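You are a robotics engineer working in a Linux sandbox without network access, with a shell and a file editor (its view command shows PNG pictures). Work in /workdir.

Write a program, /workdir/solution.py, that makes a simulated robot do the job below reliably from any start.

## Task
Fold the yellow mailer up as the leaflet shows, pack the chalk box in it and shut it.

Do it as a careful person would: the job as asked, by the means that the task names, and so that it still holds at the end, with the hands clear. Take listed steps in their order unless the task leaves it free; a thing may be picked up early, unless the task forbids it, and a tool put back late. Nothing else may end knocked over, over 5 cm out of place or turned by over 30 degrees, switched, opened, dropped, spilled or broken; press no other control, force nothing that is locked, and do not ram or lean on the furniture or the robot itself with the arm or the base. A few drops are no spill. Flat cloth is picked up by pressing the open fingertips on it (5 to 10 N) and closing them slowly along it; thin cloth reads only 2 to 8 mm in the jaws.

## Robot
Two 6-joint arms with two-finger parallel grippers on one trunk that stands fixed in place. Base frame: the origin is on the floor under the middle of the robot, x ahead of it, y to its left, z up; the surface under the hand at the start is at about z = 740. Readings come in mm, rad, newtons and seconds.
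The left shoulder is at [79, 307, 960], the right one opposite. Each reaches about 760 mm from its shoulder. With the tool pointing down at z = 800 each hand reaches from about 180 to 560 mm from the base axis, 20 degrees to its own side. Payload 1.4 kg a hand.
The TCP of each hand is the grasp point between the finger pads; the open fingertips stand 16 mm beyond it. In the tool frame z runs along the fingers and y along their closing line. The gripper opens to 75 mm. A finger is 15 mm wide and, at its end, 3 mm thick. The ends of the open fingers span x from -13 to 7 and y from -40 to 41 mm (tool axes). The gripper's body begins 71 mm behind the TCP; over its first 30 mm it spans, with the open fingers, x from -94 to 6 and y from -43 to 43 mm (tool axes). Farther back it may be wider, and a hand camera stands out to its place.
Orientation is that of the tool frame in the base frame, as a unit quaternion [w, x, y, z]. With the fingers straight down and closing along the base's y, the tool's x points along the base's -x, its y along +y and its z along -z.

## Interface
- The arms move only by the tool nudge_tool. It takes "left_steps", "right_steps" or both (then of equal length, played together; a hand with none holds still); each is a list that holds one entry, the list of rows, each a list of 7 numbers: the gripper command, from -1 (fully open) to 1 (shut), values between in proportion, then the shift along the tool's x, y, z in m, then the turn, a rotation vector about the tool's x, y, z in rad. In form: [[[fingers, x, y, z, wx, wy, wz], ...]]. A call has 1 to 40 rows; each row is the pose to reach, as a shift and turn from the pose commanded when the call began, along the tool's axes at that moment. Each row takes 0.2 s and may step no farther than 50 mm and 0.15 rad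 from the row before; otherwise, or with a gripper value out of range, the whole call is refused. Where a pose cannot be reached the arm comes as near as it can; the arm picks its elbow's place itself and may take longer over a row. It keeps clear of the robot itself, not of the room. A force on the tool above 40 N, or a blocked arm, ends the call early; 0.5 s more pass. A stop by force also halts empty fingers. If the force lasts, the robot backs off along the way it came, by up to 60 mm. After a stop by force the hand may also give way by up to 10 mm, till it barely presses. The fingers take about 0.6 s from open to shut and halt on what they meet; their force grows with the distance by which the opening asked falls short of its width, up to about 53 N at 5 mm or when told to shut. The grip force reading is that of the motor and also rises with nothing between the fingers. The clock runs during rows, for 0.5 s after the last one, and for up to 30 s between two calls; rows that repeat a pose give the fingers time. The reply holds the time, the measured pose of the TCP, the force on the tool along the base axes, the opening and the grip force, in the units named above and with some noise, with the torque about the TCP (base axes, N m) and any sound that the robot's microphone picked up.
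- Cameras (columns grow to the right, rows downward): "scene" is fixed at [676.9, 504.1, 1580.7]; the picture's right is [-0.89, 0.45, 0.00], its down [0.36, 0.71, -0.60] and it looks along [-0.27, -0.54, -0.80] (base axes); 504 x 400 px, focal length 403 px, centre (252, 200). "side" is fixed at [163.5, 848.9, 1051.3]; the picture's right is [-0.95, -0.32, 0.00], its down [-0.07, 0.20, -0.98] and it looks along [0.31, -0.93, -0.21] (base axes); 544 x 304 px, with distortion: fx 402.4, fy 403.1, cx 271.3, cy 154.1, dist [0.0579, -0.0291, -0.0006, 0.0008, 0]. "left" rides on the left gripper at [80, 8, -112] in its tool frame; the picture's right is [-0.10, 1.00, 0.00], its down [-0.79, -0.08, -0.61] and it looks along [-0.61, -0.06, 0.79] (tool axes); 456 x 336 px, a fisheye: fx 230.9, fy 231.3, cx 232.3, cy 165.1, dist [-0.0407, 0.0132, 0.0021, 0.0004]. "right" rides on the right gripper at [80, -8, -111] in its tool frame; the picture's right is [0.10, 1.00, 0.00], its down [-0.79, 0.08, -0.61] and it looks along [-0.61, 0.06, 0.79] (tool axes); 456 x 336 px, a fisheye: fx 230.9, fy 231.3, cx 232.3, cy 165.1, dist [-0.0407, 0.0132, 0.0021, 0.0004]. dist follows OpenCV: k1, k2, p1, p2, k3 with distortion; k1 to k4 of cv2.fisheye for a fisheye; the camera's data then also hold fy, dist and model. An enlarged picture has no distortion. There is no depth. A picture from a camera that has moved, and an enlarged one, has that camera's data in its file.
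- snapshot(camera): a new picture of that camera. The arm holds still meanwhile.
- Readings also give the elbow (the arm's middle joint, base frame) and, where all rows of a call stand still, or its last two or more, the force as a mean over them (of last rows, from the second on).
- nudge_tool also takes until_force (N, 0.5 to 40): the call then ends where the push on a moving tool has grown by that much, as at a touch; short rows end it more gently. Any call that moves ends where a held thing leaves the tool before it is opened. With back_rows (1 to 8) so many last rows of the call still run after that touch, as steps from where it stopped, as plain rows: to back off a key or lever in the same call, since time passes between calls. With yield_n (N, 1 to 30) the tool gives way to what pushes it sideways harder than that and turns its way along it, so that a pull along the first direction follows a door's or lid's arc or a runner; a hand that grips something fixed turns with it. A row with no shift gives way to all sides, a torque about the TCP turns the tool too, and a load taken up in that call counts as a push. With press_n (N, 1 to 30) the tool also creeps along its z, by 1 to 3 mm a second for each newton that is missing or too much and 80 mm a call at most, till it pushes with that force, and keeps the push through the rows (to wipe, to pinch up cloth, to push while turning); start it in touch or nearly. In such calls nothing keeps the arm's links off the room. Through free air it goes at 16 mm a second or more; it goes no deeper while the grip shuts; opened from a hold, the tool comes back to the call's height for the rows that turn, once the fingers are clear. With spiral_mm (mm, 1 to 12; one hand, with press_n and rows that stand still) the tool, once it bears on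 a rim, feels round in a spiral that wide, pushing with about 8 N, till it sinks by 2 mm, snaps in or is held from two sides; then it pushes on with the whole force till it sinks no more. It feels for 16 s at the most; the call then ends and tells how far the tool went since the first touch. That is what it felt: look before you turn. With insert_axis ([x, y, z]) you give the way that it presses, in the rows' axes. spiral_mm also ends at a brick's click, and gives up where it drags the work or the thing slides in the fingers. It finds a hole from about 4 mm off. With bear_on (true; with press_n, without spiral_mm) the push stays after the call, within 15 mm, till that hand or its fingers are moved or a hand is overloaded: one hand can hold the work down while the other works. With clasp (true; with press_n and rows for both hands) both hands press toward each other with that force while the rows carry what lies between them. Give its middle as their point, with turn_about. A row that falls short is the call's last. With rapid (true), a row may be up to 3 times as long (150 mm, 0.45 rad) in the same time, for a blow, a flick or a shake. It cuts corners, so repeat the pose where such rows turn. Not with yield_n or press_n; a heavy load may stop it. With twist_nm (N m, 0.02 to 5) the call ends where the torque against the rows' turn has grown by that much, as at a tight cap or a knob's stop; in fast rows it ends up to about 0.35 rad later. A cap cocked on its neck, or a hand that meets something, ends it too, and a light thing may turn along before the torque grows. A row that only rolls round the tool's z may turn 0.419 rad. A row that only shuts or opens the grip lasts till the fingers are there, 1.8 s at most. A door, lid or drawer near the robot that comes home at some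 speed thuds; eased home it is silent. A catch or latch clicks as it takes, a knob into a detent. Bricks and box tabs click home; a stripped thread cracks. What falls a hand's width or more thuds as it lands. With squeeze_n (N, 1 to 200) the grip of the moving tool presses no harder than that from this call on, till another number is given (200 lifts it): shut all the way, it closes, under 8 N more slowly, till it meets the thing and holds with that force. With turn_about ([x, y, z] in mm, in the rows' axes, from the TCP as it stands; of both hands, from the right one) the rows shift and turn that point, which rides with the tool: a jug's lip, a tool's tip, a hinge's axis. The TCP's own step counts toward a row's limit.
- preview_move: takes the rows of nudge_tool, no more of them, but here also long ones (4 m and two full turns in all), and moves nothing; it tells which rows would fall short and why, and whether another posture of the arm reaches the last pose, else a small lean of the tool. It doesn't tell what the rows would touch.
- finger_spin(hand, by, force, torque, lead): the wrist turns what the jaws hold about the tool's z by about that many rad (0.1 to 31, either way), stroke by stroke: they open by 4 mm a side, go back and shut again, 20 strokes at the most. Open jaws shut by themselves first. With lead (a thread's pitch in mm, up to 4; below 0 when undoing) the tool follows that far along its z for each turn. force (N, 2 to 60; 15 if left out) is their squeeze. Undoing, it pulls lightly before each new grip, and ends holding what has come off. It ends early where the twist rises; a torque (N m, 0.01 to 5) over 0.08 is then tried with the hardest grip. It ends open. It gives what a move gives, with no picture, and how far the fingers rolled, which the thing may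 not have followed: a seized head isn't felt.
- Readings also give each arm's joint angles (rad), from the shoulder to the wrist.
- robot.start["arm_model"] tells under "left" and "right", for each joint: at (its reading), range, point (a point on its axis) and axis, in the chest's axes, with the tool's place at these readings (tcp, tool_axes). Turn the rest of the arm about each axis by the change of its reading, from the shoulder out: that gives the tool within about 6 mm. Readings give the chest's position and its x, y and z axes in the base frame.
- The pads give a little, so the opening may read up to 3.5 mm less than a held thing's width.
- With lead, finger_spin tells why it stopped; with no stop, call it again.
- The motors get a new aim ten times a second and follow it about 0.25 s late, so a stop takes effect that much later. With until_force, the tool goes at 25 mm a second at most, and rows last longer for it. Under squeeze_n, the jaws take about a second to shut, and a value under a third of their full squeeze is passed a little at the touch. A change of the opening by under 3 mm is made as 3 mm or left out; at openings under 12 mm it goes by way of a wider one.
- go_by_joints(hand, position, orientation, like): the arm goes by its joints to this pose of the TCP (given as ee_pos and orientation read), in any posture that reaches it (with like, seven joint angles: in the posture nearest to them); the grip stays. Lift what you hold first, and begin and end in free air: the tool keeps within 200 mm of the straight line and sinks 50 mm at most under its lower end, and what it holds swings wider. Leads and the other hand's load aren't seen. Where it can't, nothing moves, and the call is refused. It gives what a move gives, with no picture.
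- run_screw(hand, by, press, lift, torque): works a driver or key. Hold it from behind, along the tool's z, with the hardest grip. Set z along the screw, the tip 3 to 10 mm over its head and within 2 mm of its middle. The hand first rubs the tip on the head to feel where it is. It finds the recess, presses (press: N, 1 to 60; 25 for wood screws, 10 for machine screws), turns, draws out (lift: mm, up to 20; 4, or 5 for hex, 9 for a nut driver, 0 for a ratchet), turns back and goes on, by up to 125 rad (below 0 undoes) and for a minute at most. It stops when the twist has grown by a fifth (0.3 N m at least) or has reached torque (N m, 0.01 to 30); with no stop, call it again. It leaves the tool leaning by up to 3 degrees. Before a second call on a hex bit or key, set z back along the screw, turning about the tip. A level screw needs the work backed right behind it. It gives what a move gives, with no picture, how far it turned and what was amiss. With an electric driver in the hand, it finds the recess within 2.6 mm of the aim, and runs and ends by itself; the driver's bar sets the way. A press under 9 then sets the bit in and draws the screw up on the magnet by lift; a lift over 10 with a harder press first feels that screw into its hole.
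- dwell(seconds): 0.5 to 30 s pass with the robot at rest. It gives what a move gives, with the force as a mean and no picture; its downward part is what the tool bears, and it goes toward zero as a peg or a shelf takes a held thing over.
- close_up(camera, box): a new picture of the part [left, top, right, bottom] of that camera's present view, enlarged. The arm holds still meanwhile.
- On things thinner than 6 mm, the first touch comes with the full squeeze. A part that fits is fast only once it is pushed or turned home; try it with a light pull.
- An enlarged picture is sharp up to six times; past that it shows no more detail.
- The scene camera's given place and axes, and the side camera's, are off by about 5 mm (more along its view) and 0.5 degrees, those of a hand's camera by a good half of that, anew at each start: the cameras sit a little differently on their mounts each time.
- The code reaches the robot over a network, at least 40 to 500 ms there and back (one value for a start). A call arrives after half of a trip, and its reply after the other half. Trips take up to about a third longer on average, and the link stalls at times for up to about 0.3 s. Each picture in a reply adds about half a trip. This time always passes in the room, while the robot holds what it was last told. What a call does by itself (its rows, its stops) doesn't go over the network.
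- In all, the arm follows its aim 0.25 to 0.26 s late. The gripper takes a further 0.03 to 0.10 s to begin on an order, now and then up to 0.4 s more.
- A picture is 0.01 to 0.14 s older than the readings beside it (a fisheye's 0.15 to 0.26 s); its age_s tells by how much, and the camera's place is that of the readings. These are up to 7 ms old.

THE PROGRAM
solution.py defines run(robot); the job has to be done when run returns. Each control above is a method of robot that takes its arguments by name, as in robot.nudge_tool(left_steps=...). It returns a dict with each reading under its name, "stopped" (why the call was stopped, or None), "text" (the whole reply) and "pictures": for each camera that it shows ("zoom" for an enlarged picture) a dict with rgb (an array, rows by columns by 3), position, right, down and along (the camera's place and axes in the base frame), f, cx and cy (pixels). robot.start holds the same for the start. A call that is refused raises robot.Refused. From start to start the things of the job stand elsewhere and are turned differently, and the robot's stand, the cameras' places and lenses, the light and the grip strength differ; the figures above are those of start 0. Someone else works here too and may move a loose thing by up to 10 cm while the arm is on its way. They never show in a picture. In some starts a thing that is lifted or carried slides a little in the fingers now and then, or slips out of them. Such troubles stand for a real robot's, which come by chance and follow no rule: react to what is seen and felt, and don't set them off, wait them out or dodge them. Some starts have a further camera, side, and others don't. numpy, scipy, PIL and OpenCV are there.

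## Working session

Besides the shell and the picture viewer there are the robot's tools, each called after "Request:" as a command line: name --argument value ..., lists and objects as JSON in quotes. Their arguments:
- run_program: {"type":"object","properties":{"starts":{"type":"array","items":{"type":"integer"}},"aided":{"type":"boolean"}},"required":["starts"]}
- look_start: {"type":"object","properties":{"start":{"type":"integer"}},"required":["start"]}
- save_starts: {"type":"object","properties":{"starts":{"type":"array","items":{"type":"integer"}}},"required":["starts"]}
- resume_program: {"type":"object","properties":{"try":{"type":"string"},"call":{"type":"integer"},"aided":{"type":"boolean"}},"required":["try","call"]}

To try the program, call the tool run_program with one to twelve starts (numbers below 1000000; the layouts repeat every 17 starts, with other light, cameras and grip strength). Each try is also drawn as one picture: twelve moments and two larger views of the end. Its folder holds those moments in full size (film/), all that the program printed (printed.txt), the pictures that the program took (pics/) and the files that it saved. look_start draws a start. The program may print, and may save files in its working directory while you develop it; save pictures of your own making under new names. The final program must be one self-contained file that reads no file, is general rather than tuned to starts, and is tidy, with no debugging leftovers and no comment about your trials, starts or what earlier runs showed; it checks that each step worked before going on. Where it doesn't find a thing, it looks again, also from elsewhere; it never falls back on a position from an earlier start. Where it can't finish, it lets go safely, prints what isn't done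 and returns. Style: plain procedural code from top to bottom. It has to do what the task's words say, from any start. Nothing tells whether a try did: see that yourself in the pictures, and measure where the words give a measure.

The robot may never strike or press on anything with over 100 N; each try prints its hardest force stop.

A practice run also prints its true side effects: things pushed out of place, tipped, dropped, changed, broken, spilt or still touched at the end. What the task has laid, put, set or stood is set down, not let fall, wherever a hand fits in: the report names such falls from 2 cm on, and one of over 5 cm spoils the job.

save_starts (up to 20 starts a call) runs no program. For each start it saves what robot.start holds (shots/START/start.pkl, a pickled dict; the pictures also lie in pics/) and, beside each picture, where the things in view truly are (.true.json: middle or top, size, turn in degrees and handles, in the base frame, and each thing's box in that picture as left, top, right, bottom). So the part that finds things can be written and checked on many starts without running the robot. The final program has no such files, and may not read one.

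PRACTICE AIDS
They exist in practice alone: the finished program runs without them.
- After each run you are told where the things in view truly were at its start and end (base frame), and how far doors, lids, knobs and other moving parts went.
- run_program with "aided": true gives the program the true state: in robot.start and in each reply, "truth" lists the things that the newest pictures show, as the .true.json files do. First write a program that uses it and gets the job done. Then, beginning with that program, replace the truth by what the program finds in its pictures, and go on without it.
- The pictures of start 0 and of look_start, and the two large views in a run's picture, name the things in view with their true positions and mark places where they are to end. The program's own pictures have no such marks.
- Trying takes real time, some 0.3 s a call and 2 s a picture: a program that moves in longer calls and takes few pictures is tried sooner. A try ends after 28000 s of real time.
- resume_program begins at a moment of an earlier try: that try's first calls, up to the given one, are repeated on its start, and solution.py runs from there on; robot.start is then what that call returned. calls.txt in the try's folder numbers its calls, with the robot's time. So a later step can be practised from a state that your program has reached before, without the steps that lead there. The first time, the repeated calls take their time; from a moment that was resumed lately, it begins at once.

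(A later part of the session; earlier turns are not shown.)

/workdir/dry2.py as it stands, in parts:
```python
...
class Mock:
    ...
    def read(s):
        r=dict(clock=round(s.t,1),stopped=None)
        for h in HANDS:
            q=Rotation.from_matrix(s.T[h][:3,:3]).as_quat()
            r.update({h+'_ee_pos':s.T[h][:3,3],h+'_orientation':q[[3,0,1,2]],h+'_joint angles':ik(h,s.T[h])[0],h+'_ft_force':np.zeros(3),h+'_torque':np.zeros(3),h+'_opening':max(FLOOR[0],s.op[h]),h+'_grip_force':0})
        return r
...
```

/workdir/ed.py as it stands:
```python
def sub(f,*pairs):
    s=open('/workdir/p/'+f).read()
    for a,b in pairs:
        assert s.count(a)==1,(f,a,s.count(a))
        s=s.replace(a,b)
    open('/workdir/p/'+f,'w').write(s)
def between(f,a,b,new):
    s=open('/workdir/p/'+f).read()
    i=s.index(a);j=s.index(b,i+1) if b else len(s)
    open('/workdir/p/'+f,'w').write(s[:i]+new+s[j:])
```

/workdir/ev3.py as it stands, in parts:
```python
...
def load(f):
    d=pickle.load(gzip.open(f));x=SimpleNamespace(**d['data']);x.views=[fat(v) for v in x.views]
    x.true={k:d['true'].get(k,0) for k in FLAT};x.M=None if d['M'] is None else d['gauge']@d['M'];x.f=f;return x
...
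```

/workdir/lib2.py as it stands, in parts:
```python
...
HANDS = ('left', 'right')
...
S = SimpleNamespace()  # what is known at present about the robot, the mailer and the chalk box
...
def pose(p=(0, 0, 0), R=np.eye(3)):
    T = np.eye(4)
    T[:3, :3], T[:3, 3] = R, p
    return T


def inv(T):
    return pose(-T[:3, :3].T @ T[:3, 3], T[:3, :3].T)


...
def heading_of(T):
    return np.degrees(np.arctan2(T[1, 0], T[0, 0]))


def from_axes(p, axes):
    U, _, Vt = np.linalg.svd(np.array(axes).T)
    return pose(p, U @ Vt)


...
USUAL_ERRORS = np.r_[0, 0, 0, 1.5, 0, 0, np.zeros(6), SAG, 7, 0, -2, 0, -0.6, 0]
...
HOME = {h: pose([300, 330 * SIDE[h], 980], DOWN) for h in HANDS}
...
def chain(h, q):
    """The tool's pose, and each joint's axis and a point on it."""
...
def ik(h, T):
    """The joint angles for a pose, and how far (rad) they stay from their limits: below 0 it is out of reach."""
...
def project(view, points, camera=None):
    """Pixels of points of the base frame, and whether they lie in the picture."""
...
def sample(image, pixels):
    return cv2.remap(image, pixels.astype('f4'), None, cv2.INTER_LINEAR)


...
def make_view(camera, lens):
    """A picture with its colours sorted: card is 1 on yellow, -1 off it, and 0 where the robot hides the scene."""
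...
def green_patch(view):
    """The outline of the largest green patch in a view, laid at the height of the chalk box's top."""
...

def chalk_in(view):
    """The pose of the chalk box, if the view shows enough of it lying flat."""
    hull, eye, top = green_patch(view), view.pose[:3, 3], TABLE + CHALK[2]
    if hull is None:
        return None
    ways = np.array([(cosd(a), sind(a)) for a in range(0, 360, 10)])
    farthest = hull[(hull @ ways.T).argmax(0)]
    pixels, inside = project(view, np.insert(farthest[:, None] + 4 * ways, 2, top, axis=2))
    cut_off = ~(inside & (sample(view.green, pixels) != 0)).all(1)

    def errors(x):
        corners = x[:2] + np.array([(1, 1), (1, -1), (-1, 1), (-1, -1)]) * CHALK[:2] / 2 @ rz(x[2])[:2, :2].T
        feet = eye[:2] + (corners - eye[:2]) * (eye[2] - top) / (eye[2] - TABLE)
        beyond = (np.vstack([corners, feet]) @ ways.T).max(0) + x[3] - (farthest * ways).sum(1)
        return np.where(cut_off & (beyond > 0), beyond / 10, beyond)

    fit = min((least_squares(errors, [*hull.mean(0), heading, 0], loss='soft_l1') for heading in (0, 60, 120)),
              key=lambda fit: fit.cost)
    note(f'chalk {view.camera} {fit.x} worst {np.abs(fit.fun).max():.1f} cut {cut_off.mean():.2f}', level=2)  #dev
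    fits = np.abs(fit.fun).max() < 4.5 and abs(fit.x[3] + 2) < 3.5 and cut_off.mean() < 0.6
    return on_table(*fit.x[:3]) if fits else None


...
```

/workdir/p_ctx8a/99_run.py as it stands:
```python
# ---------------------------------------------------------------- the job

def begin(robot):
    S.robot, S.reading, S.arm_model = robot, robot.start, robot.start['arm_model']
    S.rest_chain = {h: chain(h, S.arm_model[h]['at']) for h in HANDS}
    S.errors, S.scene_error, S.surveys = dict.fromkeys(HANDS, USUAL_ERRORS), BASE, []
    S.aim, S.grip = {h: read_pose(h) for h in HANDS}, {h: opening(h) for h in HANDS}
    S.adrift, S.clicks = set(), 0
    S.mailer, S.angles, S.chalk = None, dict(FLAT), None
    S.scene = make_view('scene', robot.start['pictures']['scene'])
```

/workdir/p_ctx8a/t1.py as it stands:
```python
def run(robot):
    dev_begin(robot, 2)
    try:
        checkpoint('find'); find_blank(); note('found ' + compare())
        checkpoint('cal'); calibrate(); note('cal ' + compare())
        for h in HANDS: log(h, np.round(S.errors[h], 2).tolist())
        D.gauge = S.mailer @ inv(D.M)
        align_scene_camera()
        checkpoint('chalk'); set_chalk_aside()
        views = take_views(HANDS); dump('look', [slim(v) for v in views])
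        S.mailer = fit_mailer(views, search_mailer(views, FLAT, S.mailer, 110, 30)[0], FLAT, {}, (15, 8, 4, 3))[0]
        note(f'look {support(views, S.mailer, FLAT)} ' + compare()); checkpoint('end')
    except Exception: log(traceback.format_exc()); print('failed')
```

```bash
cd /workdir; cat runs/071_start213/pics/041_right.json | head -40; cat d6.py | head -70; cat p/99_run.py
```

```text
{"position": [128.6, -154.2, 914.0], "right": [0.3572, 0.9338, -0.0192], "down": [0.5995, -0.2135, 0.7714], "along": [0.7163, -0.287, -0.6361], "f": 230.9, "cx": 232.3, "cy": 165.1, "fy": 231.3, "dist": [-0.0407, 0.0132, 0.0021, 0.0004], "model": "fisheye", "age_s": 0.25}exec(open('dry2.py').read())
import json
B=[(0, (539, 382)), (1, (502, 519)), (2, (561, 467)), (3, (494, 399)), (4, (541, 548)), (5, (702, 390)), (6, (576, 427)), (7, (617, 444)), (8, (481, 458)), (9, (473, 413)), (10, (489, 476)), (11, (539, 447)), (12, (455, 500)), (13, (541, 476)), (14, (606, 544)), (15, (570, 439)), (16, (502, 491))]
for n in range(17):
    T={}
    for f in glob.glob(f'shots/{n}/pics/*.true.json'):
        for t in json.load(open(f))['things']: T[t['name']]=t
    fresh(truth_mailer(list(T.values())));S.far=max(595,card_points()[:,0].max()+20);c=T['chalk box'];S.chalk=on_table(*c['centre'][:2],c['yaw'])
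    BALLS=np.array([[*B[n][1],773]]);print(n,end=' ');PARKED[0]=False;do(set_chalk_aside,floor=52);S.first_spot=on_table(np.clip(S.mailer[0,3]-30,310,345),35,4);PARKED[0]=True
    print(n,end=' ');do(bring_blank,S.first_spot)
# ---------------------------------------------------------------- the job

TRIES = 7  # for each step


def begin(robot):
    S.robot, S.reading, S.arm_model = robot, robot.start, robot.start['arm_model']
    S.rest_chain = {h: chain(h, S.arm_model[h]['at']) for h in HANDS}
    S.errors, S.scene_error, S.surveys = dict.fromkeys(HANDS, USUAL_ERRORS), BASE, []
    S.aim, S.grip = {h: read_pose(h) for h in HANDS}, {h: opening(h) for h in HANDS}
    S.adrift, S.clicks = set(), 0
    S.mailer, S.angles, S.bending, S.chalk = on_table(370, 100, 0), dict(FLAT), (), None
    S.far = 595  # the table is free up to here, and as far as the blank reaches at first
    S.scene = make_view('scene', robot.start['pictures']['scene'])


def let_go():
    """Come free of whatever the hands touch or hold."""
    low = [h for h in HANDS if clearance(hand(h), obstacles(), opening(h)) < 30]
    move({h: hand(h) for h in HANDS}, hold=0)
    pinching = {h: min(75, opening(h) + 25) for h in HANDS if opening(h) > S.grip[h] + 0.6}
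    if pinching:
        move(grips=pinching, hold=2, squeeze_n=200)
    if low:
        withdraw(*low)


def insist(step, *args):
    """Do a step; after a setback let go, look at everything again and try anew."""
    if not checkpoint(step, *args):  #dev
        return  #dev
    for S.setbacks in range(TRIES):
        try:
            return step(*args)
        except (Setback, S.robot.Refused) as trouble:
            note(f'SETBACK {trouble}', *HANDS)  #dev
            with suppress(Setback, S.robot.Refused):
                let_go()
                look()
            need(S.setbacks < TRIES - 1, str(trouble))
            print('Trying again:', str(trouble)[:90])


def get_bearings():
    S.angles = dict(FLAT)
    find_blank()
    calibrate()
    align_scene_camera()
    S.first_spot = on_table(np.clip(S.mailer[0, 3] - 30, 310, 345), 35, 4)
    set_gauge()  #dev


def prepare_blank():
    """Bring the blank before the robot, and learn the arms' errors there as well."""
    S.angles = dict(FLAT)
    bring_blank(S.first_spot)
    calibrate()
    set_gauge()  #dev


def run(robot):
    begin(robot)
    try:
        insist(get_bearings)
        insist(set_chalk_aside)
        insist(prepare_blank)
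        for h in HANDS:
            insist(raise_side_edge, h)
        insist(raise_front_edge)
        insist(raise_flap_edge)
        insist(fold_front_wall)
        insist(fold_back_wall)
        for h in HANDS:
            insist(fold_ears, h)
        for h in HANDS:
            insist(fold_side_wall, h)
            insist(press_tabs_home, h)
        insist(pack_chalk)
        insist(crease_wings)
        insist(crease_flap)
        insist(flatten_wings)
        insist(lower_lid)
        insist(shut_lid)
        print('The chalk box is packed and the mailer is shut.')
    except Setback as trouble:
        print('The job is not done:', trouble)
    with suppress(Setback, robot.Refused):
        park(*HANDS)
```

```bash
cd /workdir; for s in 204 205 208; do echo == $s; cat runs/071_start$s/printed.txt; grep -n -i "stop" runs/071_start$s/calls.txt | head; tail -1 runs/071_start$s/calls.txt; done; cat p/09_walls.py
```

```text
== 204
Trying again: the arm was stopped: stopped in row 3 (right hand): the force on the tool passed its limit
The chalk box is packed and the mailer is shut.
612 1565.2 s nudge_tool
== 205
Trying again: the arm was stopped: stopped in row 5 (right hand): the force on the tool passed its limit
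Trying again: the back wall is not upright
The chalk box is packed and the mailer is shut.
601 1694.9 s nudge_tool
== 208
Trying again: the edge of the flap panel has not come up
Trying again: the arm was stopped: stopped in row 3 (right hand): the force on the tool passed its limit
The chalk box is packed and the mailer is shut.
623 1463.3 s nudge_tool
# ---------------------------------------------------------------- the front and back walls

OVERFOLD = 157  # from here a long wall springs back to upright
UPRIGHT = 87.5


def wall_frame(h, y):
    """A frame on the crease of the long wall on this hand's side, with x pointing away from the floor."""
    return S.mailer @ pose([56 * SIDE[h], y, 0], rz(90 - 90 * SIDE[h]))


def outside(h, frame, p, lean, swivel=0):
    """The shut fingertips at p, with the hand leaning away from the floor."""
    return leaning(frame, p, swivel - 90 * SIDE[h], lean, swivel)


def hold_mailer(h, T, force):
    """Hold the mailer down, and see with the other hand's camera whether it still stands where it stood."""
    before = S.mailer
    park(OTHER[h])
    hold_down(h, T, force)
    look([OTHER[h]])
    need(stands_at(before, 15, 8), 'the mailer has moved')


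def swing_wall(h, frame, start, end, rest, fixes=None):
    """Push a long wall round its crease, against its spring, or ease it back."""
    stages = []
    for angle in steps(start, end, 13):
        normal = polar(1, angle + 90)
        T = outside(h, frame, polar(41, angle) - 3 * normal, np.interp(angle, [25, 45, 120, 150], [57, 62, 38, 22]))
        spring = 0.155 * max(0, angle - max(rest, 0.55 * (angle - 11)))
        stages.append({h: (T, frame[:3, :3] @ normal * spring)})
    return trace(stages, fixes)


def overfold_wall(h, name, frame, start, rest, fixes=None):
    """Hold a wall folded right over, a little farther if it has just fallen short, and let it spring back."""
    end = OVERFOLD + (3 * min(S.setbacks, 2) if rest > 78 else 0)
    S.bending = [*S.bending, name, f'left {name} ear', f'right {name} ear']
    swing_wall(h, frame, end - 1, end, rest, swing_wall(h, frame, start, end, rest, fixes))
    wait(16)
    peek(name + ' held', *HANDS)  #dev
    swing_wall(h, frame, end, 70, 88)
    S.angles.update({name: 88, f'left {name} ear': -10, f'right {name} ear': -10})
    withdraw(h)
    withdraw(OTHER[h])
    look()


def get_behind(h, frame, angle):
    """Slide the fingertips in under a wall that stands at this angle; gives the angle at which they arrive."""
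    angle = min(angle, 80) - 14
    if angle < 25:
        path = [outside(h, frame, [x, 0, z], 55) for x, z in ((75, 55), (62, 6), (50, 6), (39, 7))]
    else:
        path = [outside(h, frame, polar(41, angle) + [x, 0, z], 58) for x, z in ((40, 45), (25, 0), (4, -2))]
    travel({h: path[0]}, {h: 0})
    move({h: path[1]})
    return max(angle, 15), trace([{h: (T, 0 * UP)} for T in path[1:]])


def fold_front_wall():
    if S.angles['front'] < UPRIGHT:
        if S.angles['front'] < 60:
            bring_blank(WALLS_SPOT)
        else:
            bring_box(WALLS_SPOT, 26, 9)
        hold_mailer('left', outside('left', wall_frame('left', 40), [-48, 0, CARD + 0.7], 30), 23)
        frame = wall_frame('right', -35)
        start, fixes = get_behind('right', frame, S.angles['front'])
        overfold_wall('right', 'front', frame, start, S.angles['front'], fixes)
    need(S.angles['front'] >= UPRIGHT, 'the front wall is not upright')


def get_under(h, T, outward):
    """Slide the shut fingertips in under a raised edge; T is their pose right below it."""
    travel({h: pose(20 * outward + 50 * UP) @ T}, {h: 0})
    move({h: pose(12 * outward) @ T})
    shift = settle(h, pose(12 * outward) @ T, tolerance=1.5, tries=1)
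    move({h: shift @ pose(-10 * outward) @ T}, step=10, hold=0)


def lift_lid(h, frame):
    """Lift the flap high, which bends the back wall up far enough for the fingertips to get under it."""
    flap = S.angles['flap']

    def under_flap(back):
        rise = 1.75 * back + flap
        p = polar(52, back) + polar(109.7, 1.6 * back) + polar(30, rise) - polar(3, rise + 90)
        return outside(h, frame, p, np.interp(back, [0, 20], [56, 62]), np.interp(back, [0, 20], [13, 0]))

    get_under(h, outside(h, frame, [161.6 + 45.9 * cosd(flap), 0, 4.5], 55, 13), frame[:3, 0])
    move({h: [under_flap(back) for back in steps(0, 64, 5)]}, step=25)
    wait(3)
    peek('lifted', *HANDS)  #dev
    move({h: [under_flap(back) for back in steps(64, 22, 7)]}, hold=0)


def raise_back_wall():
    """Bend the back wall as far as the hand on the floor leaves room for; the other hand stays behind it."""
    hold_mailer('right', outside('right', wall_frame('right', -19), [-53, 0, CARD + 0.7], 26), 23)
    frame = wall_frame('left', 26)
    way_in = [outside('left', frame, [x, 0, z], 64) for x, z in ((130, 60), (75, 24), (42, 16), (38, 16))]
    S.bending = ['back', 'lid']
    if S.angles['back'] < 30:
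        lift_lid('left', frame)
    else:
        travel({'left': way_in[0]}, {'left': 0})
    move({'left': way_in[:-1]}, step=20)
    swing_wall('left', frame, 28, 132, 30, trace([{'left': (way_in[-1], 0 * UP)}]))
    wait(12)
    peek('back 132', *HANDS)  #dev
    swing_wall('left', frame, 132, 56, 72)
    S.angles.update(back=70, lid=0)
    withdraw('right')
    look(['right'])
    need(S.angles['back'] > 55, 'the back wall has not come up')


def fold_back_wall():
    """Bend the back wall right over against a fence: one finger stands on the table, and the other meets the front
    wall half way up, so that the mailer neither slides nor tips."""
    if S.angles['back'] < UPRIGHT:
        bring_box(WALLS_SPOT, 26, 9)
        if S.angles['back'] < 62:
            raise_back_wall()
        else:
            park('right')
            get_behind('left', wall_frame('left', 20), S.angles['back'])
        hold_down('right', leaning(wall_frame('right', 20), [18.5, 0, 1.5], 90, 58, 0, fingertip(-12)), 15, 24)
        peek('fenced', *HANDS)  #dev
        overfold_wall('left', 'back', wall_frame('left', 20) @ pose([-10, 0, -2]), 60, S.angles['back'])
    need(S.angles['back'] >= UPRIGHT, 'the back wall is not upright')


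# ---------------------------------------------------------------- the ears

def at_ear(h, end, angle):
    """The fingertips low against the outside of an ear that stands at this angle."""
    def along(*values):
        return np.interp(angle, [0, 50, 90, 155], values)

    if end == 'front':
        way, lead, lean = -1, along(4, 5, 6, 4.5), (along(72, 74, 76, 84), 20, along(24, 14, 6, -5))
    else:
        way, lead, lean = 1, along(6, 6, 6, 4), (along(55, 62, 68, 72), along(30, 28, 27, 22), along(6, 12, 22, 36))
    p = [way * (56 - 38 * sind(angle) + lead * cosd(angle)), 93.3 + 38 * cosd(angle) + lead * sind(angle),
         along(13, 12, 10, 7)]
    return aim(h, S.mailer, p, *lean)


def fold_ear(h, end):
    name, outward = f'{h} {end} ear', S.mailer[:3, 1] * SIDE[h]
    start = S.angles[name] - 18
    T = at_ear(h, end, start)
    travel({h: pose(45 * outward + 60 * UP) @ T}, {h: 0})
    S.bending = [name]
    move({h: [pose(35 * outward + 20 * UP) @ T, T]})
    trace([{h: (at_ear(h, end, angle), 0 * UP)} for angle in steps(start, 155, 22)], limit=14)
    peek(name + ' held', h)  #dev
    wait(8)
    path = [at_ear(h, end, angle) for angle in steps(155, 62, 10)]
    move({h: path + [pose(25 * outward + 10 * UP) @ path[-1], pose(45 * outward + 60 * UP) @ path[-1]]}, hold=0)
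    S.angles[name] = 90
    look([h])


def hold_floor(h):
    hold_mailer(h, aim(h, S.mailer, [-24, 50, CARD + 2], 0, 15, 19), 22)


def fold_ears(h):
    """Fold in both ears on one side, while the other hand holds the floor down."""
    def standing_out():
        return [end for end in ('back', 'front') if S.angles[f'{h} {end} ear'] < 80]

    if standing_out():
        bring_box(BOX_SPOT)
        hold_floor(OTHER[h])
        for end in standing_out():
            fold_ear(h, end)
        withdraw(OTHER[h])
        look()
    need(not standing_out(), f'the {h} ears are not in')


# ---------------------------------------------------------------- the side walls

def beside_wall(h, y, z, out, near=0, width=0):
    """The tip of the outer finger at this place across the side wall."""
    return aim(h, S.mailer, [-18, y, z], 0, out, near, fingertip(width / 2))


def raise_side_wall(h):
    """Get under the inner wall, lift it and then push the outer wall upright."""
    def round_crease(radius, angle, out):
        return beside_wall(h, 95.6 + radius * cosd(angle), radius * sind(angle), out, 15)

    inward = -SIDE[h] * S.mailer[:3, 1]
    outer = S.angles[h + ' outer']
    if outer < 30:
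        edge = 95.6 + 57 * cosd(outer) + 48.6 * cosd(rise_of(h + ' inner'))
        get_under(h, beside_wall(h, edge, 4.5, 55, 15), -inward)
        path = [round_crease(*point) for point in ((86, 10, 57), (84, 27, 60), (80, 46, 64), (44, 46, 66))]
    else:
        travel({h: round_crease(130, 25, 60)}, {h: 0})
        path = [round_crease(80, 20, 62), round_crease(44, 25, 64), round_crease(44, 46, 66)]
    move({h: path}, step=15)
    trace([{h: (round_crease(42, angle, 66 + 4 * t), (0.5 + 1.5 * t) * inward)}
           for angle, t in ((59, 1 / 3), (72, 2 / 3), (85, 1))])
    peek('raised', *HANDS)  #dev


def roll_side_wall(h):
    """Open the jaws over the upright wall, break its ridge with the inner finger, and pinch the inner wall down."""
    inward = -SIDE[h] * S.mailer[:3, 1]
    ridge = place(S.mailer, [-18, 92 * SIDE[h], 55])
    T = beside_wall(h, 97.5, 14.5, 68, 15, 40)
    move({h: [beside_wall(h, 98, 42, 70, 15, width) for width in (14, 28, 40)]
          + [beside_wall(h, 97.5, z, 68, 15, 40) for z in (34, 22)]}, {h: [14, 28, 40]}, step=8, hold=0)
    for force in (6, 14, 22, 30):
        move({h: loaded(h, T, force * (0.25 * inward - UP), ridge)}, step=8)
    wait(6)
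    peek('ridge', h)  #dev
    path = [loaded(h, T, 3 * inward, ridge), loaded(h, beside_wall(h, 97.5, 40, 66, 15, 40), 2 * inward, ridge)]
    path += [loaded(h, beside_wall(h, 97.5, 40, out, np.interp(out, [30, 66], [25, 15]), 40), inward, ridge)
             for out in steps(66, 0, 11)]
    move({h: path}, step=10, hold=0)
    peek('rolled', h)  #dev
    move({h: beside_wall(h, 97, 22, 0, 25, 40)}, step=8, hold=0)
    widths = [32, 24, 16, 8]
    move({h: [beside_wall(h, 97, 22, 0, 25, width) for width in widths]}, {h: widths}, step=2)
    move(grips={h: 0}, hold=2)
    peek('pinched', h)  #dev
    move(grips={h: 0}, hold=2, squeeze_n=16)
    pinched = hand(h)
    for force in (26, 31):
        if S.clicks < 2:
            move({h: loaded(h, pinched, -force * UP)}, step=10)
            peek('dragged', h)  #dev
    move({h: hand(h)}, step=10, hold=0)
    move(grips={h: 30}, hold=2, squeeze_n=200)
    withdraw(h)


def fold_side_wall(h):
    """The outer wall stays upright only once the inner one has caught; else both spring half open."""
    outer, top, inner = h + ' outer', h + ' top', h + ' inner'
    locked = {outer: 90, top: 91, inner: 89}
    if S.angles[outer] < 78:
        bring_box(SIDES_SPOT, 12, 3.2)
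        hold_floor(OTHER[h])
        S.clicks, S.bending = 0, [outer]
        raise_side_wall(h)
        roll_side_wall(h)
        withdraw(OTHER[h])
        S.angles.update(locked)
        look()
    S.angles.update(locked if S.angles[outer] >= 78 else {top: 40, inner: 50})
    need(S.angles[outer] >= 78, f'the {h} side wall is not locked')


def press_tabs_home(h):
    """Unless the tabs have clicked into their slots, press on the ridge above them."""
    for force in (25, 31):
        if S.clicks >= 2:
            return
        T = aim(h, S.mailer, [0, 92.5, 54], -90, 0, 20)
        travel({h: shifted(T, z=8) @ pose([0, 0, -40])}, {h: 0})
        move({h: shifted(T, z=8)})
        shift = settle(h, shifted(T, z=8))
        move({h: [shift @ loaded(h, T, -share * force * UP) for share in (0.1, 0.3, 0.6, 1)]}, step=6, hold=5)
        peek('tabs', h)  #dev
        withdraw(h)
        look()
```

```bash
cd /workdir; for s in 203 204 205 208; do echo == $s; python - <<E
import re
L=[l.split() for l in open('runs/071_start$s/calls.txt')]
out='';t0=0
for n,t,_,c in L:
    t=float(t)
    k={'snapshot':'s','nudge_tool':'n','close_up':'Z','go_by_joints':f'[J{n}]','dwell':f'\n<{n}:dw{t-t0:.0f}>'}.get(c,c)
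    out+=k;t0=t
print(out)
E
done
```

```text
== 203
ssnssnssnssnssnssnssnssnZnsnsnnnnnnnnnnnnnnssZnssnssnssnssnssnssnssnnnnnnnnnn
<78:dw4>nnnnn[J84][J85]ssZnnnnnnnnnnnn
<101:dw4>nnnnn[J107][J108]ssZnnnnnnssZnnnnnnssZnnnnnnssZnnnnnnnnnnnn
<151:dw4>nnnnssZnnnnnnnnnnnn
<171:dw4>nnnnssZnnnnnnnsZnnnnnnnnnnnnnnnnn
<205:dw17>nnnnnnnnnnssZnnnnnnnsZnnnnn
<233:dw4>nnnnnnnnnnn
<245:dw13>nnnnnnnnsZnnnnnnnnnnnnnn
<270:dw17>nnnnnnnnnnssZnnnnnnnnnssZnnnnnnnsZnnnnnnnnnnn
<316:dw9>nnsZnnnnnnnnnnn
<332:dw9>nnsZnnssZnnnnnnnsZnnnnnnnnnnn
<362:dw9>nnsZnnnnnnnnnnn
<378:dw9>nnsZnnssZnnnnnnnsZnnnnnnnnnnnnn
<410:dw7>nnnnnnnnnnnn[J423][J424]ssZnnnnnnnsZnnnnnnnnnnnnn
<450:dw7>nnnnnnnnnnnn[J463][J464]ssZnnsnsnnnnnnnnnnssZnnnnnnnnnssZnnnn
<502:dw5>nn
<505:dw5>nnnnssZnnnnn
<518:dw4>nnnnssZnnnnnnnssZnnnn
<540:dw7>nnssZnnnnnnnnnnnnnnnnnnn
<565:dw11>n
<567:dw11>nssZn
== 204
ssnssnssnssnssnssnssnssnssnssnZnsnsnnnnnnnnnnnnnnssZnssnssnssnssnssnssnssnssnnnnnnnnnnn
<88:dw4>nnnnn[J94][J95]ssZnnnnnnnnnnnn
<111:dw4>nnnnn[J117][J118]ssZnnnnnnssZnnnnnnssZnnnnnnssZnnnnnnnnnnnn
<161:dw4>nnnnssZnnnnnnnnnnnn
<181:dw4>nnnnssZnnnnnnsZnnnnnnnnnnnnnnnnn
<214:dw17>nnnnnnnnnnssZnnnnnnnsZnnnnn
<242:dw4>nnnnnnnnnnn
<254:dw13>nnnnnnnnsZnnnnnnnnnnnnnn
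<279:dw17>nnnnnnnnnnssZnnnnnnnnnssZnnnnnnnsZnnnnnnnnnnn
<325:dw9>nnsZnnnnnnnnnnn
<341:dw9>nnsZnnssZnnnnnnnsZnnnnnnnnnnn
<371:dw9>nnsZnnnnnnnnnnn
<387:dw9>nnsZnnssZnnnnnnnsZnnnnnnnnnnnn[J418][J419]ssZnnnnnnnnnssZnnnnnnnsZnnnnnnnnnn
<454:dw7>nnnnnnnnnnnssZnnnnnnsZnnnnnnnnnnnnn
<490:dw7>nnnnnnnnnnnn[J503][J504]ssZnnsnsnnnnnnnnnnssZnnnnnnnnnssZnnnn
<542:dw5>nn
<545:dw5>nnnnssZnnnnn
<558:dw4>nnnnssZnnnnnnnssZnnnn
<580:dw7>nnssZnnnnnnnnnnnnnnnnnnn
<605:dw11>n
<607:dw11>nssZn
== 205
ssnssnssnssnssnssnssnssnZnsnsnsnsnnnnnnnnnnnnnnssZnssnssnssnssnssnssnssnnnnnnnnnnnn
<84:dw4>nnnnn[J90][J91]ssZnnnnnnnnnnnnnn[J109][J110]ssZnnnnnnssZnnnnnnssZnnnnnnnnnnn
<143:dw4>nnnnssZnnnnnnnnnnnn
<163:dw4>nnnnssZnnnnnnnsZnnnnnnnnnnnnnnnnn
<197:dw17>nnnnnnnnnnssZnnnnnnnsZnnnnn
<225:dw4>nnnnnnnnnnn
<237:dw13>nnnnnnnnsZnnnnnnnnnnnnnn
<262:dw17>nnnnnnnnnnssZnnssZnnnnnnnnnnnnnnnnnnn
<300:dw17>nnnnnnnnnnssZnnnnnnnnnssZnnnnnnnsZnnnnnnnnnnn
<346:dw9>nnsZnnnnnnnnnnnn
<363:dw9>nnsZnnssZnnnnnnnsZnnnnnnnnnnn
<393:dw9>nnsZnnnnnnnnnnnn
<410:dw9>nnsZnnssZnnnnnnnsZnnnnnnnnnnnnn
<442:dw7>nnnnnnnnnnnn[J455][J456]ssZnnnnnnnsZnnnnnnnnnnnnn
<482:dw7>nnnnnnnnnnnssZnnsnsnnnnnnnnnnssZnnnnnnnnnssZnnnn
<531:dw5>nn
<534:dw5>nnnnssZnnnnn
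<547:dw4>nnnnssZnnnnnnnssZnnnn
<569:dw7>nnssZnnnnnnnnnnnnnnnnnnn
<594:dw11>n
<596:dw11>nssZn
== 208
ssnssnssnssnsnssnssnssnssnZnsnsnnnnnnnnnnnnnnssZnssnssnssnssnssnssnssnnnnnnnnnn
<80:dw4>nnnnn[J86][J87]ssZnnnnnnnnnn
<101:dw4>nnnnn[J107][J108]ssZnnnnnnssZnnnnnnssZnnnnnnssZnnnnnnnnnnn
<150:dw4>nnnnssZnnnnnnnnnnnnnnnssZnnssZnnnnnnnnnnnn
<193:dw4>nnnnssZnnnnnnsZnnnnnnnnnnnnnnnnn
<226:dw17>nnnnnnnnnnssZnnnnnnnsZnnnnn
<254:dw4>nnnnnnnnnnn
<266:dw13>nnnnnnnnsZnnnnnnnnnnnnn
<290:dw17>nnnnnnnnnnssZnnnnnnnnnssZnnnnnnnsZnnnnnnnnnnn
<336:dw9>nnsZnnnnnnnnnnn
<352:dw9>nnsZnnssZnnnnnnnsZnnnnnnnnnnn
<382:dw9>nnsZnnnnnnnnnnn
<398:dw9>nnsZnnssZnnnnnnnsZnnnnnnnnnnnn[J429][J430]ssZnnnnnnnnnssZnnnnnnnsZnnnnnnnnnn
<465:dw7>nnnnnnnnnnnssZnnnnnnsZnnnnnnnnnnnnn
<501:dw7>nnnnnnnnnnnn[J514][J515]ssZnnsnsnnnnnnnnnnssZnnnnnnnnnssZnnnn
<553:dw5>nn
<556:dw5>nnnnssZnnnnn
<569:dw4>nnnnssZnnnnnnnssZnnnn
<591:dw7>nnssZnnnnnnnnnnnnnnnnnnn
<616:dw10>n
<618:dw11>nssZn
```

```bash
cd /workdir; cat dry2.py; cat mk.sh mkfinal.sh; cat p/t1.py; sed -n 1,200p p/dev.py
```

```text
exec(open('lib2.py').read())
import sys
tf=place
src=open('src/coll.py').read();exec(src[:src.index('def arm_pts')])
st=pickle.load(open('shots/0/start.pkl','rb'))
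GP={}
def cloud(h,T,op):
    k=(h,int(op/8))
    if k not in GP: GP[k]=gripper_pts(h,op,5)[::2]
    q,sp=ik(h,T);_,ax,pt=chain(h,q);W=place(T,[-44,0,-166.4]);o=unit(pt[4]-W)
    return np.vstack([place(T,GP[k]),_cyl(W+o*20,W+o*80,31,14),_cyl(pt[3]-ax[3]*35,pt[3]+ax[3]*35,32,14),_cyl(pt[3],W+o*50,25,14),_cyl(pt[2],pt[3],34,20)]),sp
def plat(A,X): return np.hypot(np.maximum(A[:,0]-X,0),np.maximum(np.abs(A[:,2]-842)-24,0))[np.abs(A[:,1])<440].min(initial=99)
NAMES=[n for n,p in PANELS.items() for _ in range(len(p.rim)+len(p.face))];BALLS=np.array([(539,382,773),(494,399,773),(473,413,773),(455,500,773),(481,458,773)]);WORST={};LOAD=[False];STAGE=['']
class Mock:
    Refused=KeyError
    def __init__(s): s.T={h:HOME[h].copy() for h in HANDS};s.op={h:75. for h in HANDS};s.t=0;s.n=0;s.A={};s.start={**st,**s.read0()}
    def read0(s):
        S.arm_model=st['arm_model'];S.rest_chain={h:chain(h,S.arm_model[h]['at']) for h in HANDS};return s.read()
    def read(s):
        r=dict(clock=round(s.t,1),stopped=None)
        for h in HANDS:
            q=Rotation.from_matrix(s.T[h][:3,:3]).as_quat()
            r.update({h+'_ee_pos':s.T[h][:3,3],h+'_orientation':q[[3,0,1,2]],h+'_joint angles':ik(h,s.T[h])[0],h+'_ft_force':np.zeros(3),h+'_torque':np.zeros(3),h+'_opening':max(FLOOR[0],s.op[h]),h+'_grip_force':0})
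        return r
    def nudge_tool(s,**kw):
        T0={h:s.T[h].copy() for h in HANDS};R={h:kw[h+'_steps'][0] for h in HANDS if h+'_steps' in kw};n=len(list(R.values())[0]);w={}
        def low(k,v): w[k]=min(w.get(k,1e9),v)
        f=sys._getframe(2);names=[]
        while f.f_code.co_name in('trace','settle','move','play','travel','park','withdraw','take_views','look','go_through','hold_down'): names.append(f.f_code.co_name);f=f.f_back
        card=cKDTree(card_points()) if 'travel' in names else None
        for h in R:
            P=[np.zeros(7)]+[np.array(x) for x in R[h]]
            for a,b in zip(P,P[1:]): assert np.linalg.norm(a[1:4]-b[1:4])<=.05 and np.linalg.norm(rotvec(rotv(a[4:]).T@rotv(b[4:])))<=.15
        for i in range(n):
            for h in R: x=R[h][i];s.T[h]=T0[h]@pose(np.array(x[1:4])*1000,rotv(x[4:]));s.op[h]=(1-x[0])*37.5
            if i%2 and i<n-1: continue
            for h in R:
                A,sp=cloud(h,s.T[h],s.op[h]);s.A[h]=A;low(h[0]+':spare',sp*100)
                low(h[0]+':body',plat(A,155) if LOAD[0] else plat(A,180))
                if not LOAD[0]:
                    low(h[0]+':far',np.maximum(S.far-A[:,0]+(A[:,2]-TABLE)*.3,-90-A[:,1]).min());dd=np.linalg.norm(A[:,None]-BALLS,axis=2)-33;low(h[0]+':ball',dd.min());s.info=getattr(s,'info',{})
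                    if dd.min()==w[h[0]+':ball']: k,b=np.unravel_index(dd.argmin(),dd.shape);s.info[h[0]+':ball']=f"{BALLS[b][:2]} at{A[k].round()} tool{place(inv(s.T[h]),A[k]).round()}"
                    if PARKED[0]: low(h[0]+':chalk',np.linalg.norm(np.maximum(np.abs(A-[550,-180,752])-[26,50,12],0),axis=1).min())
                    if card is not None:
                        d,j=card.query(A);k=d.argmin();low(h[0]+':card',d[k]);s.info=getattr(s,'info',{})
                        if d[k]==w[h[0]+':card']: s.info[h[0]+':card']=f"{names[-1]} {i+1}/{n} {NAMES[j[k]]} tool{place(inv(s.T[h]),A[k]).round().astype(int).tolist()}"
            if len(s.A)==2:
                d,j=cKDTree(s.A['left']).query(s.A['right'],distance_upper_bound=80);k=d.argmin();low('arms',d[k]);s.info=getattr(s,'info',{})
                if d[k]<=w['arms'] or 'arms' not in s.info: s.info['arms']='' if d[k]>80 else f"{i+1}/{n} L{place(inv(s.T['left']),s.A['left'][j[k]]).round().astype(int).tolist()} R{place(inv(s.T['right']),s.A['right'][k]).round().astype(int).tolist()}"
        s.t+=n*.2+.7;s.n+=1
        for k,v in w.items(): WORST[k]=min(WORST.get(k,(1e9,'')),(v,f'{f.f_code.co_name}:{f.f_lineno}'+(' '+s.info[k] if 'card' in k or 'ball' in k or k=='arms' else 'T' if card is not None else '')))
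        return s.read()
    def dwell(s,seconds): s.t+=seconds;return s.read()
FLOOR=[1.5];PARKED=[False];UNLOADED={}
_loaded,_hand=loaded,hand
def loaded(h,T,*a,**k):
    L=_loaded(h,T,*a,**k) if LOAD[0] else T
    UNLOADED[h]=(L,T);return L
def hand(h):
    T=_hand(h)
    return UNLOADED[h][1] if h in UNLOADED and gap(T,UNLOADED[h][0])[0]<.5 else T
def hand_view(h): return None
def scene_view(*a): return None
def look(hands=HANDS): take_views(hands,(0,32,8))
def chalk_in(v): return S.chalk
def green_patch(v): return None
def chalk_is_packed(): return gap(S.chalk,S.mailer)[0]<20
def worst():
    o=' '.join(f'{k}={v:.0f}@{w}' for k,(v,w) in WORST.items() if v<(45 if k=='arms' else 10 if 'spare' in k else 18));WORST.clear();return o
def fresh(M,load=False,**ang):
    global USUAL_ERRORS
    USUAL_ERRORS=np.zeros(24);LOAD[0]=load;S.errors=dict.fromkeys(HANDS,USUAL_ERRORS);m=Mock();begin_job(m);S.mailer=M;S.angles.update(ang);return m
def do(f,*a,floor=1.5):
    FLOOR[0]=floor;t=S.robot.t;n=S.robot.n
    try: f(*a);e=''
    except Setback as x: e='SETBACK '+str(x)
    print(f'{f.__name__} {a if a and isinstance(a[0],str) else ""} {S.robot.t-t:.0f}s {S.robot.n-n}c',worst(),e)
cd /workdir; cat p/[0-9]*.py p/dev.py > lib2.py; cat lib2.py p/${1:-t1}.py > solution.py; python3 -c "import ast;ast.parse(open('solution.py').read())"; date
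cd /workdir; cat p/[0-9]*.py | grep -v '#dev$' | cat -s > /tmp/f.py
python3 - <<'PY'
import re,ast
s=open('/workdir/p/01_geom.py').read()
import glob
parts=[''.join(l for l in open(f) if not l.rstrip().endswith('#dev')).strip('\n') for f in sorted(glob.glob('/workdir/p/[0-9]*.py'))]
s='\n\n\n'.join(parts)+'\n'
open('/workdir/solution.py','w').write(s)
t=ast.parse(s)
names=[n.id for n in ast.walk(t) if isinstance(n,ast.Name)]
loads={n.id for n in ast.walk(t) if isinstance(n,ast.Name) and isinstance(n.ctx,ast.Load)}
import builtins
defs={n.name for n in ast.walk(t) if isinstance(n,(ast.FunctionDef,ast.ClassDef))}|{n.id for n in ast.walk(t) if isinstance(n,ast.Name) and isinstance(n.ctx,ast.Store)}|{a.arg for n in ast.walk(t) if isinstance(n,ast.arguments) for a in n.args+n.kwonlyargs+[x for x in(n.vararg,n.kwarg) if x]}|{(a.asname or a.name) for n in ast.walk(t) if isinstance(n,(ast.Import,ast.ImportFrom)) for a in n.names}|{n.name for n in ast.walk(t) if isinstance(n,ast.ExceptHandler)}
print('undefined',loads-defs-set(dir(builtins)));print('unused',defs-loads-{'run','_',None})
for f in ast.walk(t):
    if isinstance(f,ast.FunctionDef):
        L={n.id for n in ast.walk(f) if isinstance(n,ast.Name) and isinstance(n.ctx,ast.Load)}
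        U=({n.id for n in ast.walk(f) if isinstance(n,ast.Name) and isinstance(n.ctx,ast.Store)}|{a.arg for a in f.args.args})-L-{'_'}
        if U: print('unused in',f.name,U)
print(len(s.splitlines()),'lines; long:',[(i+1,len(l)) for i,l in enumerate(s.splitlines()) if len(l)>120])
print(re.findall(r'.*(?:dev|peek|note\(|open\(|pickle|truth).*',s))
PY
date
def run(robot): dev_run(robot, 1, None, False)
import gzip, pickle, glob, time, os, traceback
np.set_printoptions(precision=1, suppress=True, linewidth=200)
D = SimpleNamespace(log=None, true={}, shown={}, things={}, calls=0, gauge=BASE, level=1, n=0, skip_to=None, stop_at=None, lean=False, seen={}, t0=time.time())
def short(k): return 'flap' if k == 'tuck flap' else k.replace('lid wing', 'wing').replace('wall top', 'top').replace(' wall', '')
def truth_mailer(things):
    LOC={'back wall':([82,0],[56,0]),'front wall':([-81.7,0],[-56,0]),'lid':([162.8,0],[107.9,0]),'tuck flap':([240.8,0],[217.8,0])}
    for n,s in (('left',1),('right',-1)):
        LOC.update({n+' back ear':([80.4,117.7*s],[82.5,93.35*s]),n+' front ear':([-80.4,117.8*s],[-82.5,93.35*s]),n+' inner wall':([0,178.1*s],[0,152.6*s]),n+' outer wall':([0,121.9*s],[0,95.7*s]),n+' wall top':([0,150.3*s],[0,147.8*s]),n+' lid wing':([164.9,106.8*s],[162,87.5*s])})
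    T={t['name']:t for t in things};m=T['yellow mailer'];A=[[0,0]];B=[m['centre'][:2]]
    flat=all(abs(t.get('now',0))<2 for n,t in T.items() if n.startswith('yellow'))
    for n,(c,p) in LOC.items():
        t=T.get('yellow mailer '+n)
        if t and flat: A+=[c,p];B+=[t['centre'][:2],t['pivot'][:2]]
        elif t and ('outer' in n or n in('back wall','front wall')): A+=[p];B+=[t['pivot'][:2]]
    A=np.array(A,float);B=np.array(B,float)
    if len(A)<3: return on_table(*m['centre'][:2],m['yaw']+90)
    a=A-A.mean(0);b=B-B.mean(0);th=np.degrees(np.arctan2((a[:,0]*b[:,1]-a[:,1]*b[:,0]).sum(),(a*b).sum()))
    return on_table(*(B.mean(0)-rz(th)[:2,:2]@A.mean(0)),th)
def log(*a):
    if D.log: print(*a, file=D.log, flush=True)
def absorb(r):
    if 'truth' not in r: return
    for t in r['truth']:
        n = t['name']
        if n.startswith('yellow') and 'now' in t: D.true[short(n[14:])] = t['now']
        if n == 'chalk box':
            if n in D.things and np.linalg.norm(np.subtract(t['centre'], D.things[n]['centre'])) > 3: log('   chalk now', t['centre'], t['yaw'], t['tilt'])
        D.things[n] = t
    if any(t['name'] == 'yellow mailer' for t in r['truth']):
        M = truth_mailer(r['truth'])
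        if hasattr(D, 'M') and gap(M, D.M)[0] > 8: log('   mailer now', M[:2, 3], round(heading_of(M)))
        D.M = M
class Spy:
    def __init__(s, robot): s.r = robot; s.start = robot.start; s.Refused = robot.Refused
    def __getattr__(s, name):
        def call(**kw):
            r = getattr(s.r, name)(**kw); D.calls += 1; D.clock = r.get('clock', getattr(D, 'clock', 0)); absorb(r)
            if r.get('stopped'): log('STOP', r['stopped'][:110])
            for k in r:
                if k.startswith(('left hand', 'right hand', 'heard')): log('KEY', k[:10], str(r[k])[:200])
            return r
        return call
def abbr(k): return k if ' ' not in k else ''.join(w[0] for w in k.split())
def note(tag, *hs, level=1, frame=None):
    if level > D.level or not D.log: return
    M = frame if frame is not None else S.mailer if S.mailer is not None else BASE
    o = [f"{S.reading['clock']:.0f} {tag}"]
    for h in hs:
        H = inv(M) @ hand(h); f = np.array(S.reading[h + '_ft_force']) @ M[:3, :3]
        o.append(f"{h[0].upper()}{place(H, TIP).round().astype(int)} F{f.round().astype(int)}" + (f" op{opening(h):.1f}" if opening(h) > .3 else ''))
    t = {k: v for k, v in D.true.items() if abs(v - D.shown.get(k, 0)) > 1.5}; D.shown.update(t)
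    if t: o.append(' '.join(f"{abbr(k)}={v:.0f}" for k, v in sorted(t.items())))
    log(re.sub(r'\[ +', '[', re.sub(' +', ' ', ' | '.join(o))))
def peek(tag, *hs, level=1):
    if level <= D.level and D.log and D.true: S.robot.snapshot(camera='scene')
    note(tag, *hs, level=level)
def slim(v): return SimpleNamespace(camera=v.camera, lens=v.lens, q=v.q, given=v.given, pose=v.pose, clear=np.packbits(v.card != 0))
def dump(kind, x):
    if not D.log: return
    D.n += 1
    if kind == 'survey': x = dict(mailer=x.mailer, views=[slim(s.view) for s in x.sightings])
    pickle.dump(dict(data=x, M=getattr(D, 'M', None), gauge=D.gauge, true=dict(D.true), errors=S.errors, clock=S.reading['clock']), gzip.open(f'{kind}{D.n:03d}.pkl', 'wb', 1))
def bare(surveys):
    return [SimpleNamespace(mailer=u.mailer, sightings=[SimpleNamespace(view=SimpleNamespace(camera=s.view.camera, q=s.view.q, given=s.view.given), relative=s.relative, good=s.good, weights=s.weights) for s in u.sightings]) for u in surveys]
def checkpoint(step, *args):
    """Says whether to do this step."""
    name = ' '.join([step.__name__, *args])
    if D.skip_to:
        if name != D.skip_to: return False
        D.skip_to = None
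    log(f'== {name} call {D.calls} t {S.reading["clock"]:.0f} real {time.time() - D.t0:.0f}')
    if D.log:
        s = {k: v for k, v in vars(S).items() if k not in ('robot', 'reading', 'surveys', 'scene', 'views')}
        if step.__name__ == 'pack_chalk': s['views'] = [SimpleNamespace(lens=v.lens, pose=v.pose, green=v.green) for v in S.views]
        if hasattr(S, 'scene'): s['scene'] = SimpleNamespace(camera='scene', lens={**S.scene.lens, 'rgb': S.scene.lens['rgb'][..., :1] * 0}, pose=S.scene.pose, card=S.scene.card.astype('i1'))
        s['surveys'] = bare(S.surveys); s['reading'] = {k: v for k, v in S.reading.items() if k not in ('pictures', 'truth')}
        pickle.dump((name, s, {k: v for k, v in vars(D).items() if k not in ('log', 't0', 'level', 'skip_to', 'stop_at', 'lean')}), gzip.open(f'cp{D.calls:04d}_{name.replace(" ", "_")}.pkl', 'wb', 1))
    if name == D.stop_at: raise StopIteration
    return True
def set_gauge():
    if hasattr(D, 'M'): D.gauge = S.mailer @ inv(D.M); note(f'gauge {S.mailer[:2, 3] - D.M[:2, 3]} {heading_of(D.gauge):.1f}')
def compare(mailer, angles):
    if not hasattr(D, 'M'): return ''
    E = inv(D.gauge @ D.M) @ mailer
    bad = {k: (round(angles[k]), round(v)) for k, v in D.true.items() if abs(angles[k] - v) > 3}
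    return f"err{E[:2, 3]} {heading_of(E):.1f} " + ' '.join(f'{abbr(k)}:{a}/{b}' for k, (a, b) in bad.items())
def checked(views, changed, seen):
    dump('look', dict(views=[slim(v) for v in views], changed=changed, mailer=S.mailer, angles=dict(S.angles), seen=seen))
    q, mailer, angles = seen
    t = '' if D.true else ' '.join(f'{abbr(k)}={v:.0f}' for k, v in angles.items() if abs(v - D.seen.get(k, 0)) > 2.5 or k in changed and len(changed) < 5); D.seen = dict(angles)
    note(f'look{D.n} q{q:.2f} M{mailer[:2, 3].round().astype(int)} {heading_of(mailer):.0f} {t}' + compare(mailer, angles))
    if D.lean and D.true:
        M = D.gauge @ D.M
        wrong = [k for k in angles if abs(angles[k] - D.true.get(k, 0)) > 14 and 'top' not in k and 'inner' not in k]
        off = gap(M, mailer)[0] > 6 or gap(M, mailer)[1] > .05
        if wrong or off or q < .6:
            log('LEAN', wrong, off)
            return 1, M if off else mailer, {k: D.true.get(k, 0) for k in angles}
    return seen
run_job, begin_job = run, begin
def dev_run(robot, level=1, stop_at=None, lean=False, cp=None, instead=None):
    global begin
    D.log, D.level, D.stop_at, D.lean = open('log.txt', 'w'), level, stop_at, lean
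    r = robot.start
    if r['clock'] == 0: absorb(r)
    else:
        name, s, d = pickle.load(gzip.open(glob.glob(f'/workdir/runs/{cp}*.pkl')[0], 'rb'))
        vars(S).update(s); vars(D).update(d); D.skip_to = instead or name; log('resumed', name, d['clock'], r['clock'], r.get('left_ee_pos'), s['reading']['left_ee_pos'])
        def begin(robot): S.robot = robot
    try: run_job(Spy(robot)); log(f'END t {D.clock:.0f} real {time.time() - D.t0:.0f}')
    except StopIteration: print('stopped at', stop_at)
    except Exception: log(traceback.format_exc()); print('crashed')
```

```bash
cd /workdir; python - <<'E'
from ed import *
sub('06_look.py',
('''def chalk_in(view):''','''def behind_platform(eye, points):
    """Whether the robot's own platform stands between the eye and these points near the table."""
    shares = [np.clip((eye[2] - z) / (eye[2] - points[..., 2]), 0, 1) for z in (810, 872)]
    return np.minimum(*(eye[0] + share * (points[..., 0] - eye[0]) for share in shares)) < 186


def chalk_in(view):'''),
('''    pixels, inside = project(view, np.insert(farthest[:, None] + 4 * ways, 2, top, axis=2))
    cut_off = ~(inside & (sample(view.green, pixels) != 0)).all(1)
''','''    around = np.insert(farthest[:, None] + 4 * ways, 2, top, axis=2)
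    pixels, inside = project(view, around)
    cut_off = ~(inside & (sample(view.green, pixels) != 0) & ~behind_platform(eye, around)).all(1)
'''))
E
sh mk.sh; cp sol_071.py solution.py
cat > e1.py <<'E'
exec(open('lib2.py').read())
import json
from PIL import Image
st=pickle.load(open('shots/0/start.pkl','rb'))
S.arm_model=st['arm_model'];S.rest_chain={h:chain(h,S.arm_model[h]['at']) for h in HANDS}
S.errors=dict.fromkeys(HANDS,USUAL_ERRORS)
def note(s,*a,**k): print('  ',s)
CAM=from_axes([80,-8,-111],[[0.10,1,0],[-.79,.08,-.61],[-.61,.06,.79]])
for n in (35,38,41,43,45,53,55,58,60):
    f=f'runs/071_start213/pics/{n:03d}_right'
    lens=json.load(open(f+'.json'));lens['rgb']=np.array(Image.open(f+'.png').convert('RGB'))
    for k in ('position','right','down','along'): lens[k]=np.array(lens[k])
    T=from_axes(lens['position'],[lens['right'],lens['down'],lens['along']])@inv(CAM)
    R={}
    for h,P in (('right',T),('left',HOME['left'])):
        q=Rotation.from_matrix(P[:3,:3]).as_quat()
        R.update({h+'_ee_pos':P[:3,3],h+'_orientation':q[[3,0,1,2]],h+'_joint angles':ik(h,P)[0],h+'_ft_force':np.zeros(3),h+'_torque':np.zeros(3),h+'_opening':75 if n in(38,41,58) else 0})
    S.reading=R
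    v=make_view('right',lens);c=chalk_in(v)
    print(n,v.pose[:3,3],T[:3,3],None if c is None else (c[:2,3],round(heading_of(c))))
    if n==41:
        hull=green_patch(v);P=np.c_[hull,np.full(len(hull),764)];e=v.pose[:3,3]
        print((e+(P-e)*(e[2]-868)/(e[2]-764))[:,0].min())
E
python e1.py
```

```text
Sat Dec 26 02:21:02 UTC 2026
   chalk right [ 294.2 -177.2  152.6   -0.7] worst 2.0 cut 0.28
35 [ 238.4 -181.1  969.3] [ 337.6 -163.2  876.5] (array([ 294.2, -177.2]), 153)
   chalk right [ 222.8 -199.9  -26.1   -0.8] worst 1.7 cut 0.50
38 [ 242.5 -127.2  936.2] [ 302.9 -171.3  823.1] (array([ 222.8, -199.9]), -26)
   chalk right [ 252.  -206.9   66.2   -9.4] worst 2.4 cut 1.00
41 [ 129.9 -157.6  913. ] [ 224.2 -192.6  823.6] None
158.5064286724798
   chalk right [ 216.1 -203.2  153.4   -0.8] worst 1.6 cut 0.50
43 [ 135.5 -134.4  993.6] [ 232.8 -116.   901. ] (array([ 216.1, -203.2]), 153)
   chalk right [ 215.9 -203.3  153.5   -0.7] worst 1.6 cut 0.50
45 [ 137.7 -133.7  993.4] [ 234.9 -115.2  900.7] (array([ 215.9, -203.3]), 153)
   chalk right [ 217.3 -199.2  -27.5   -0.6] worst 1.9 cut 0.50
53 [ 149.5 -195.1  966.4] [ 247.4 -177.3  872.6] (array([ 217.3, -199.2]), -28)
   chalk right [ 255.5 -207.6   75.3  -13.1] worst 3.2 cut 1.00
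55 [ 127.4 -156.1  914.3] [ 221.1 -192.9  825.2] None
   chalk right [ 216.1 -203.3  -27.1   -1. ] worst 1.9 cut 0.50
58 [ 133.2 -137.1  991.2] [ 230.2 -118.6  898.3] (array([ 216.1, -203.3]), -27)
   chalk right [ 216.1 -203.2  153.2   -0.7] worst 1.5 cut 0.56
60 [ 138.2 -134.6  991. ] [ 235.  -116.1  897.9] (array([ 216.1, -203.2]), 153)
```

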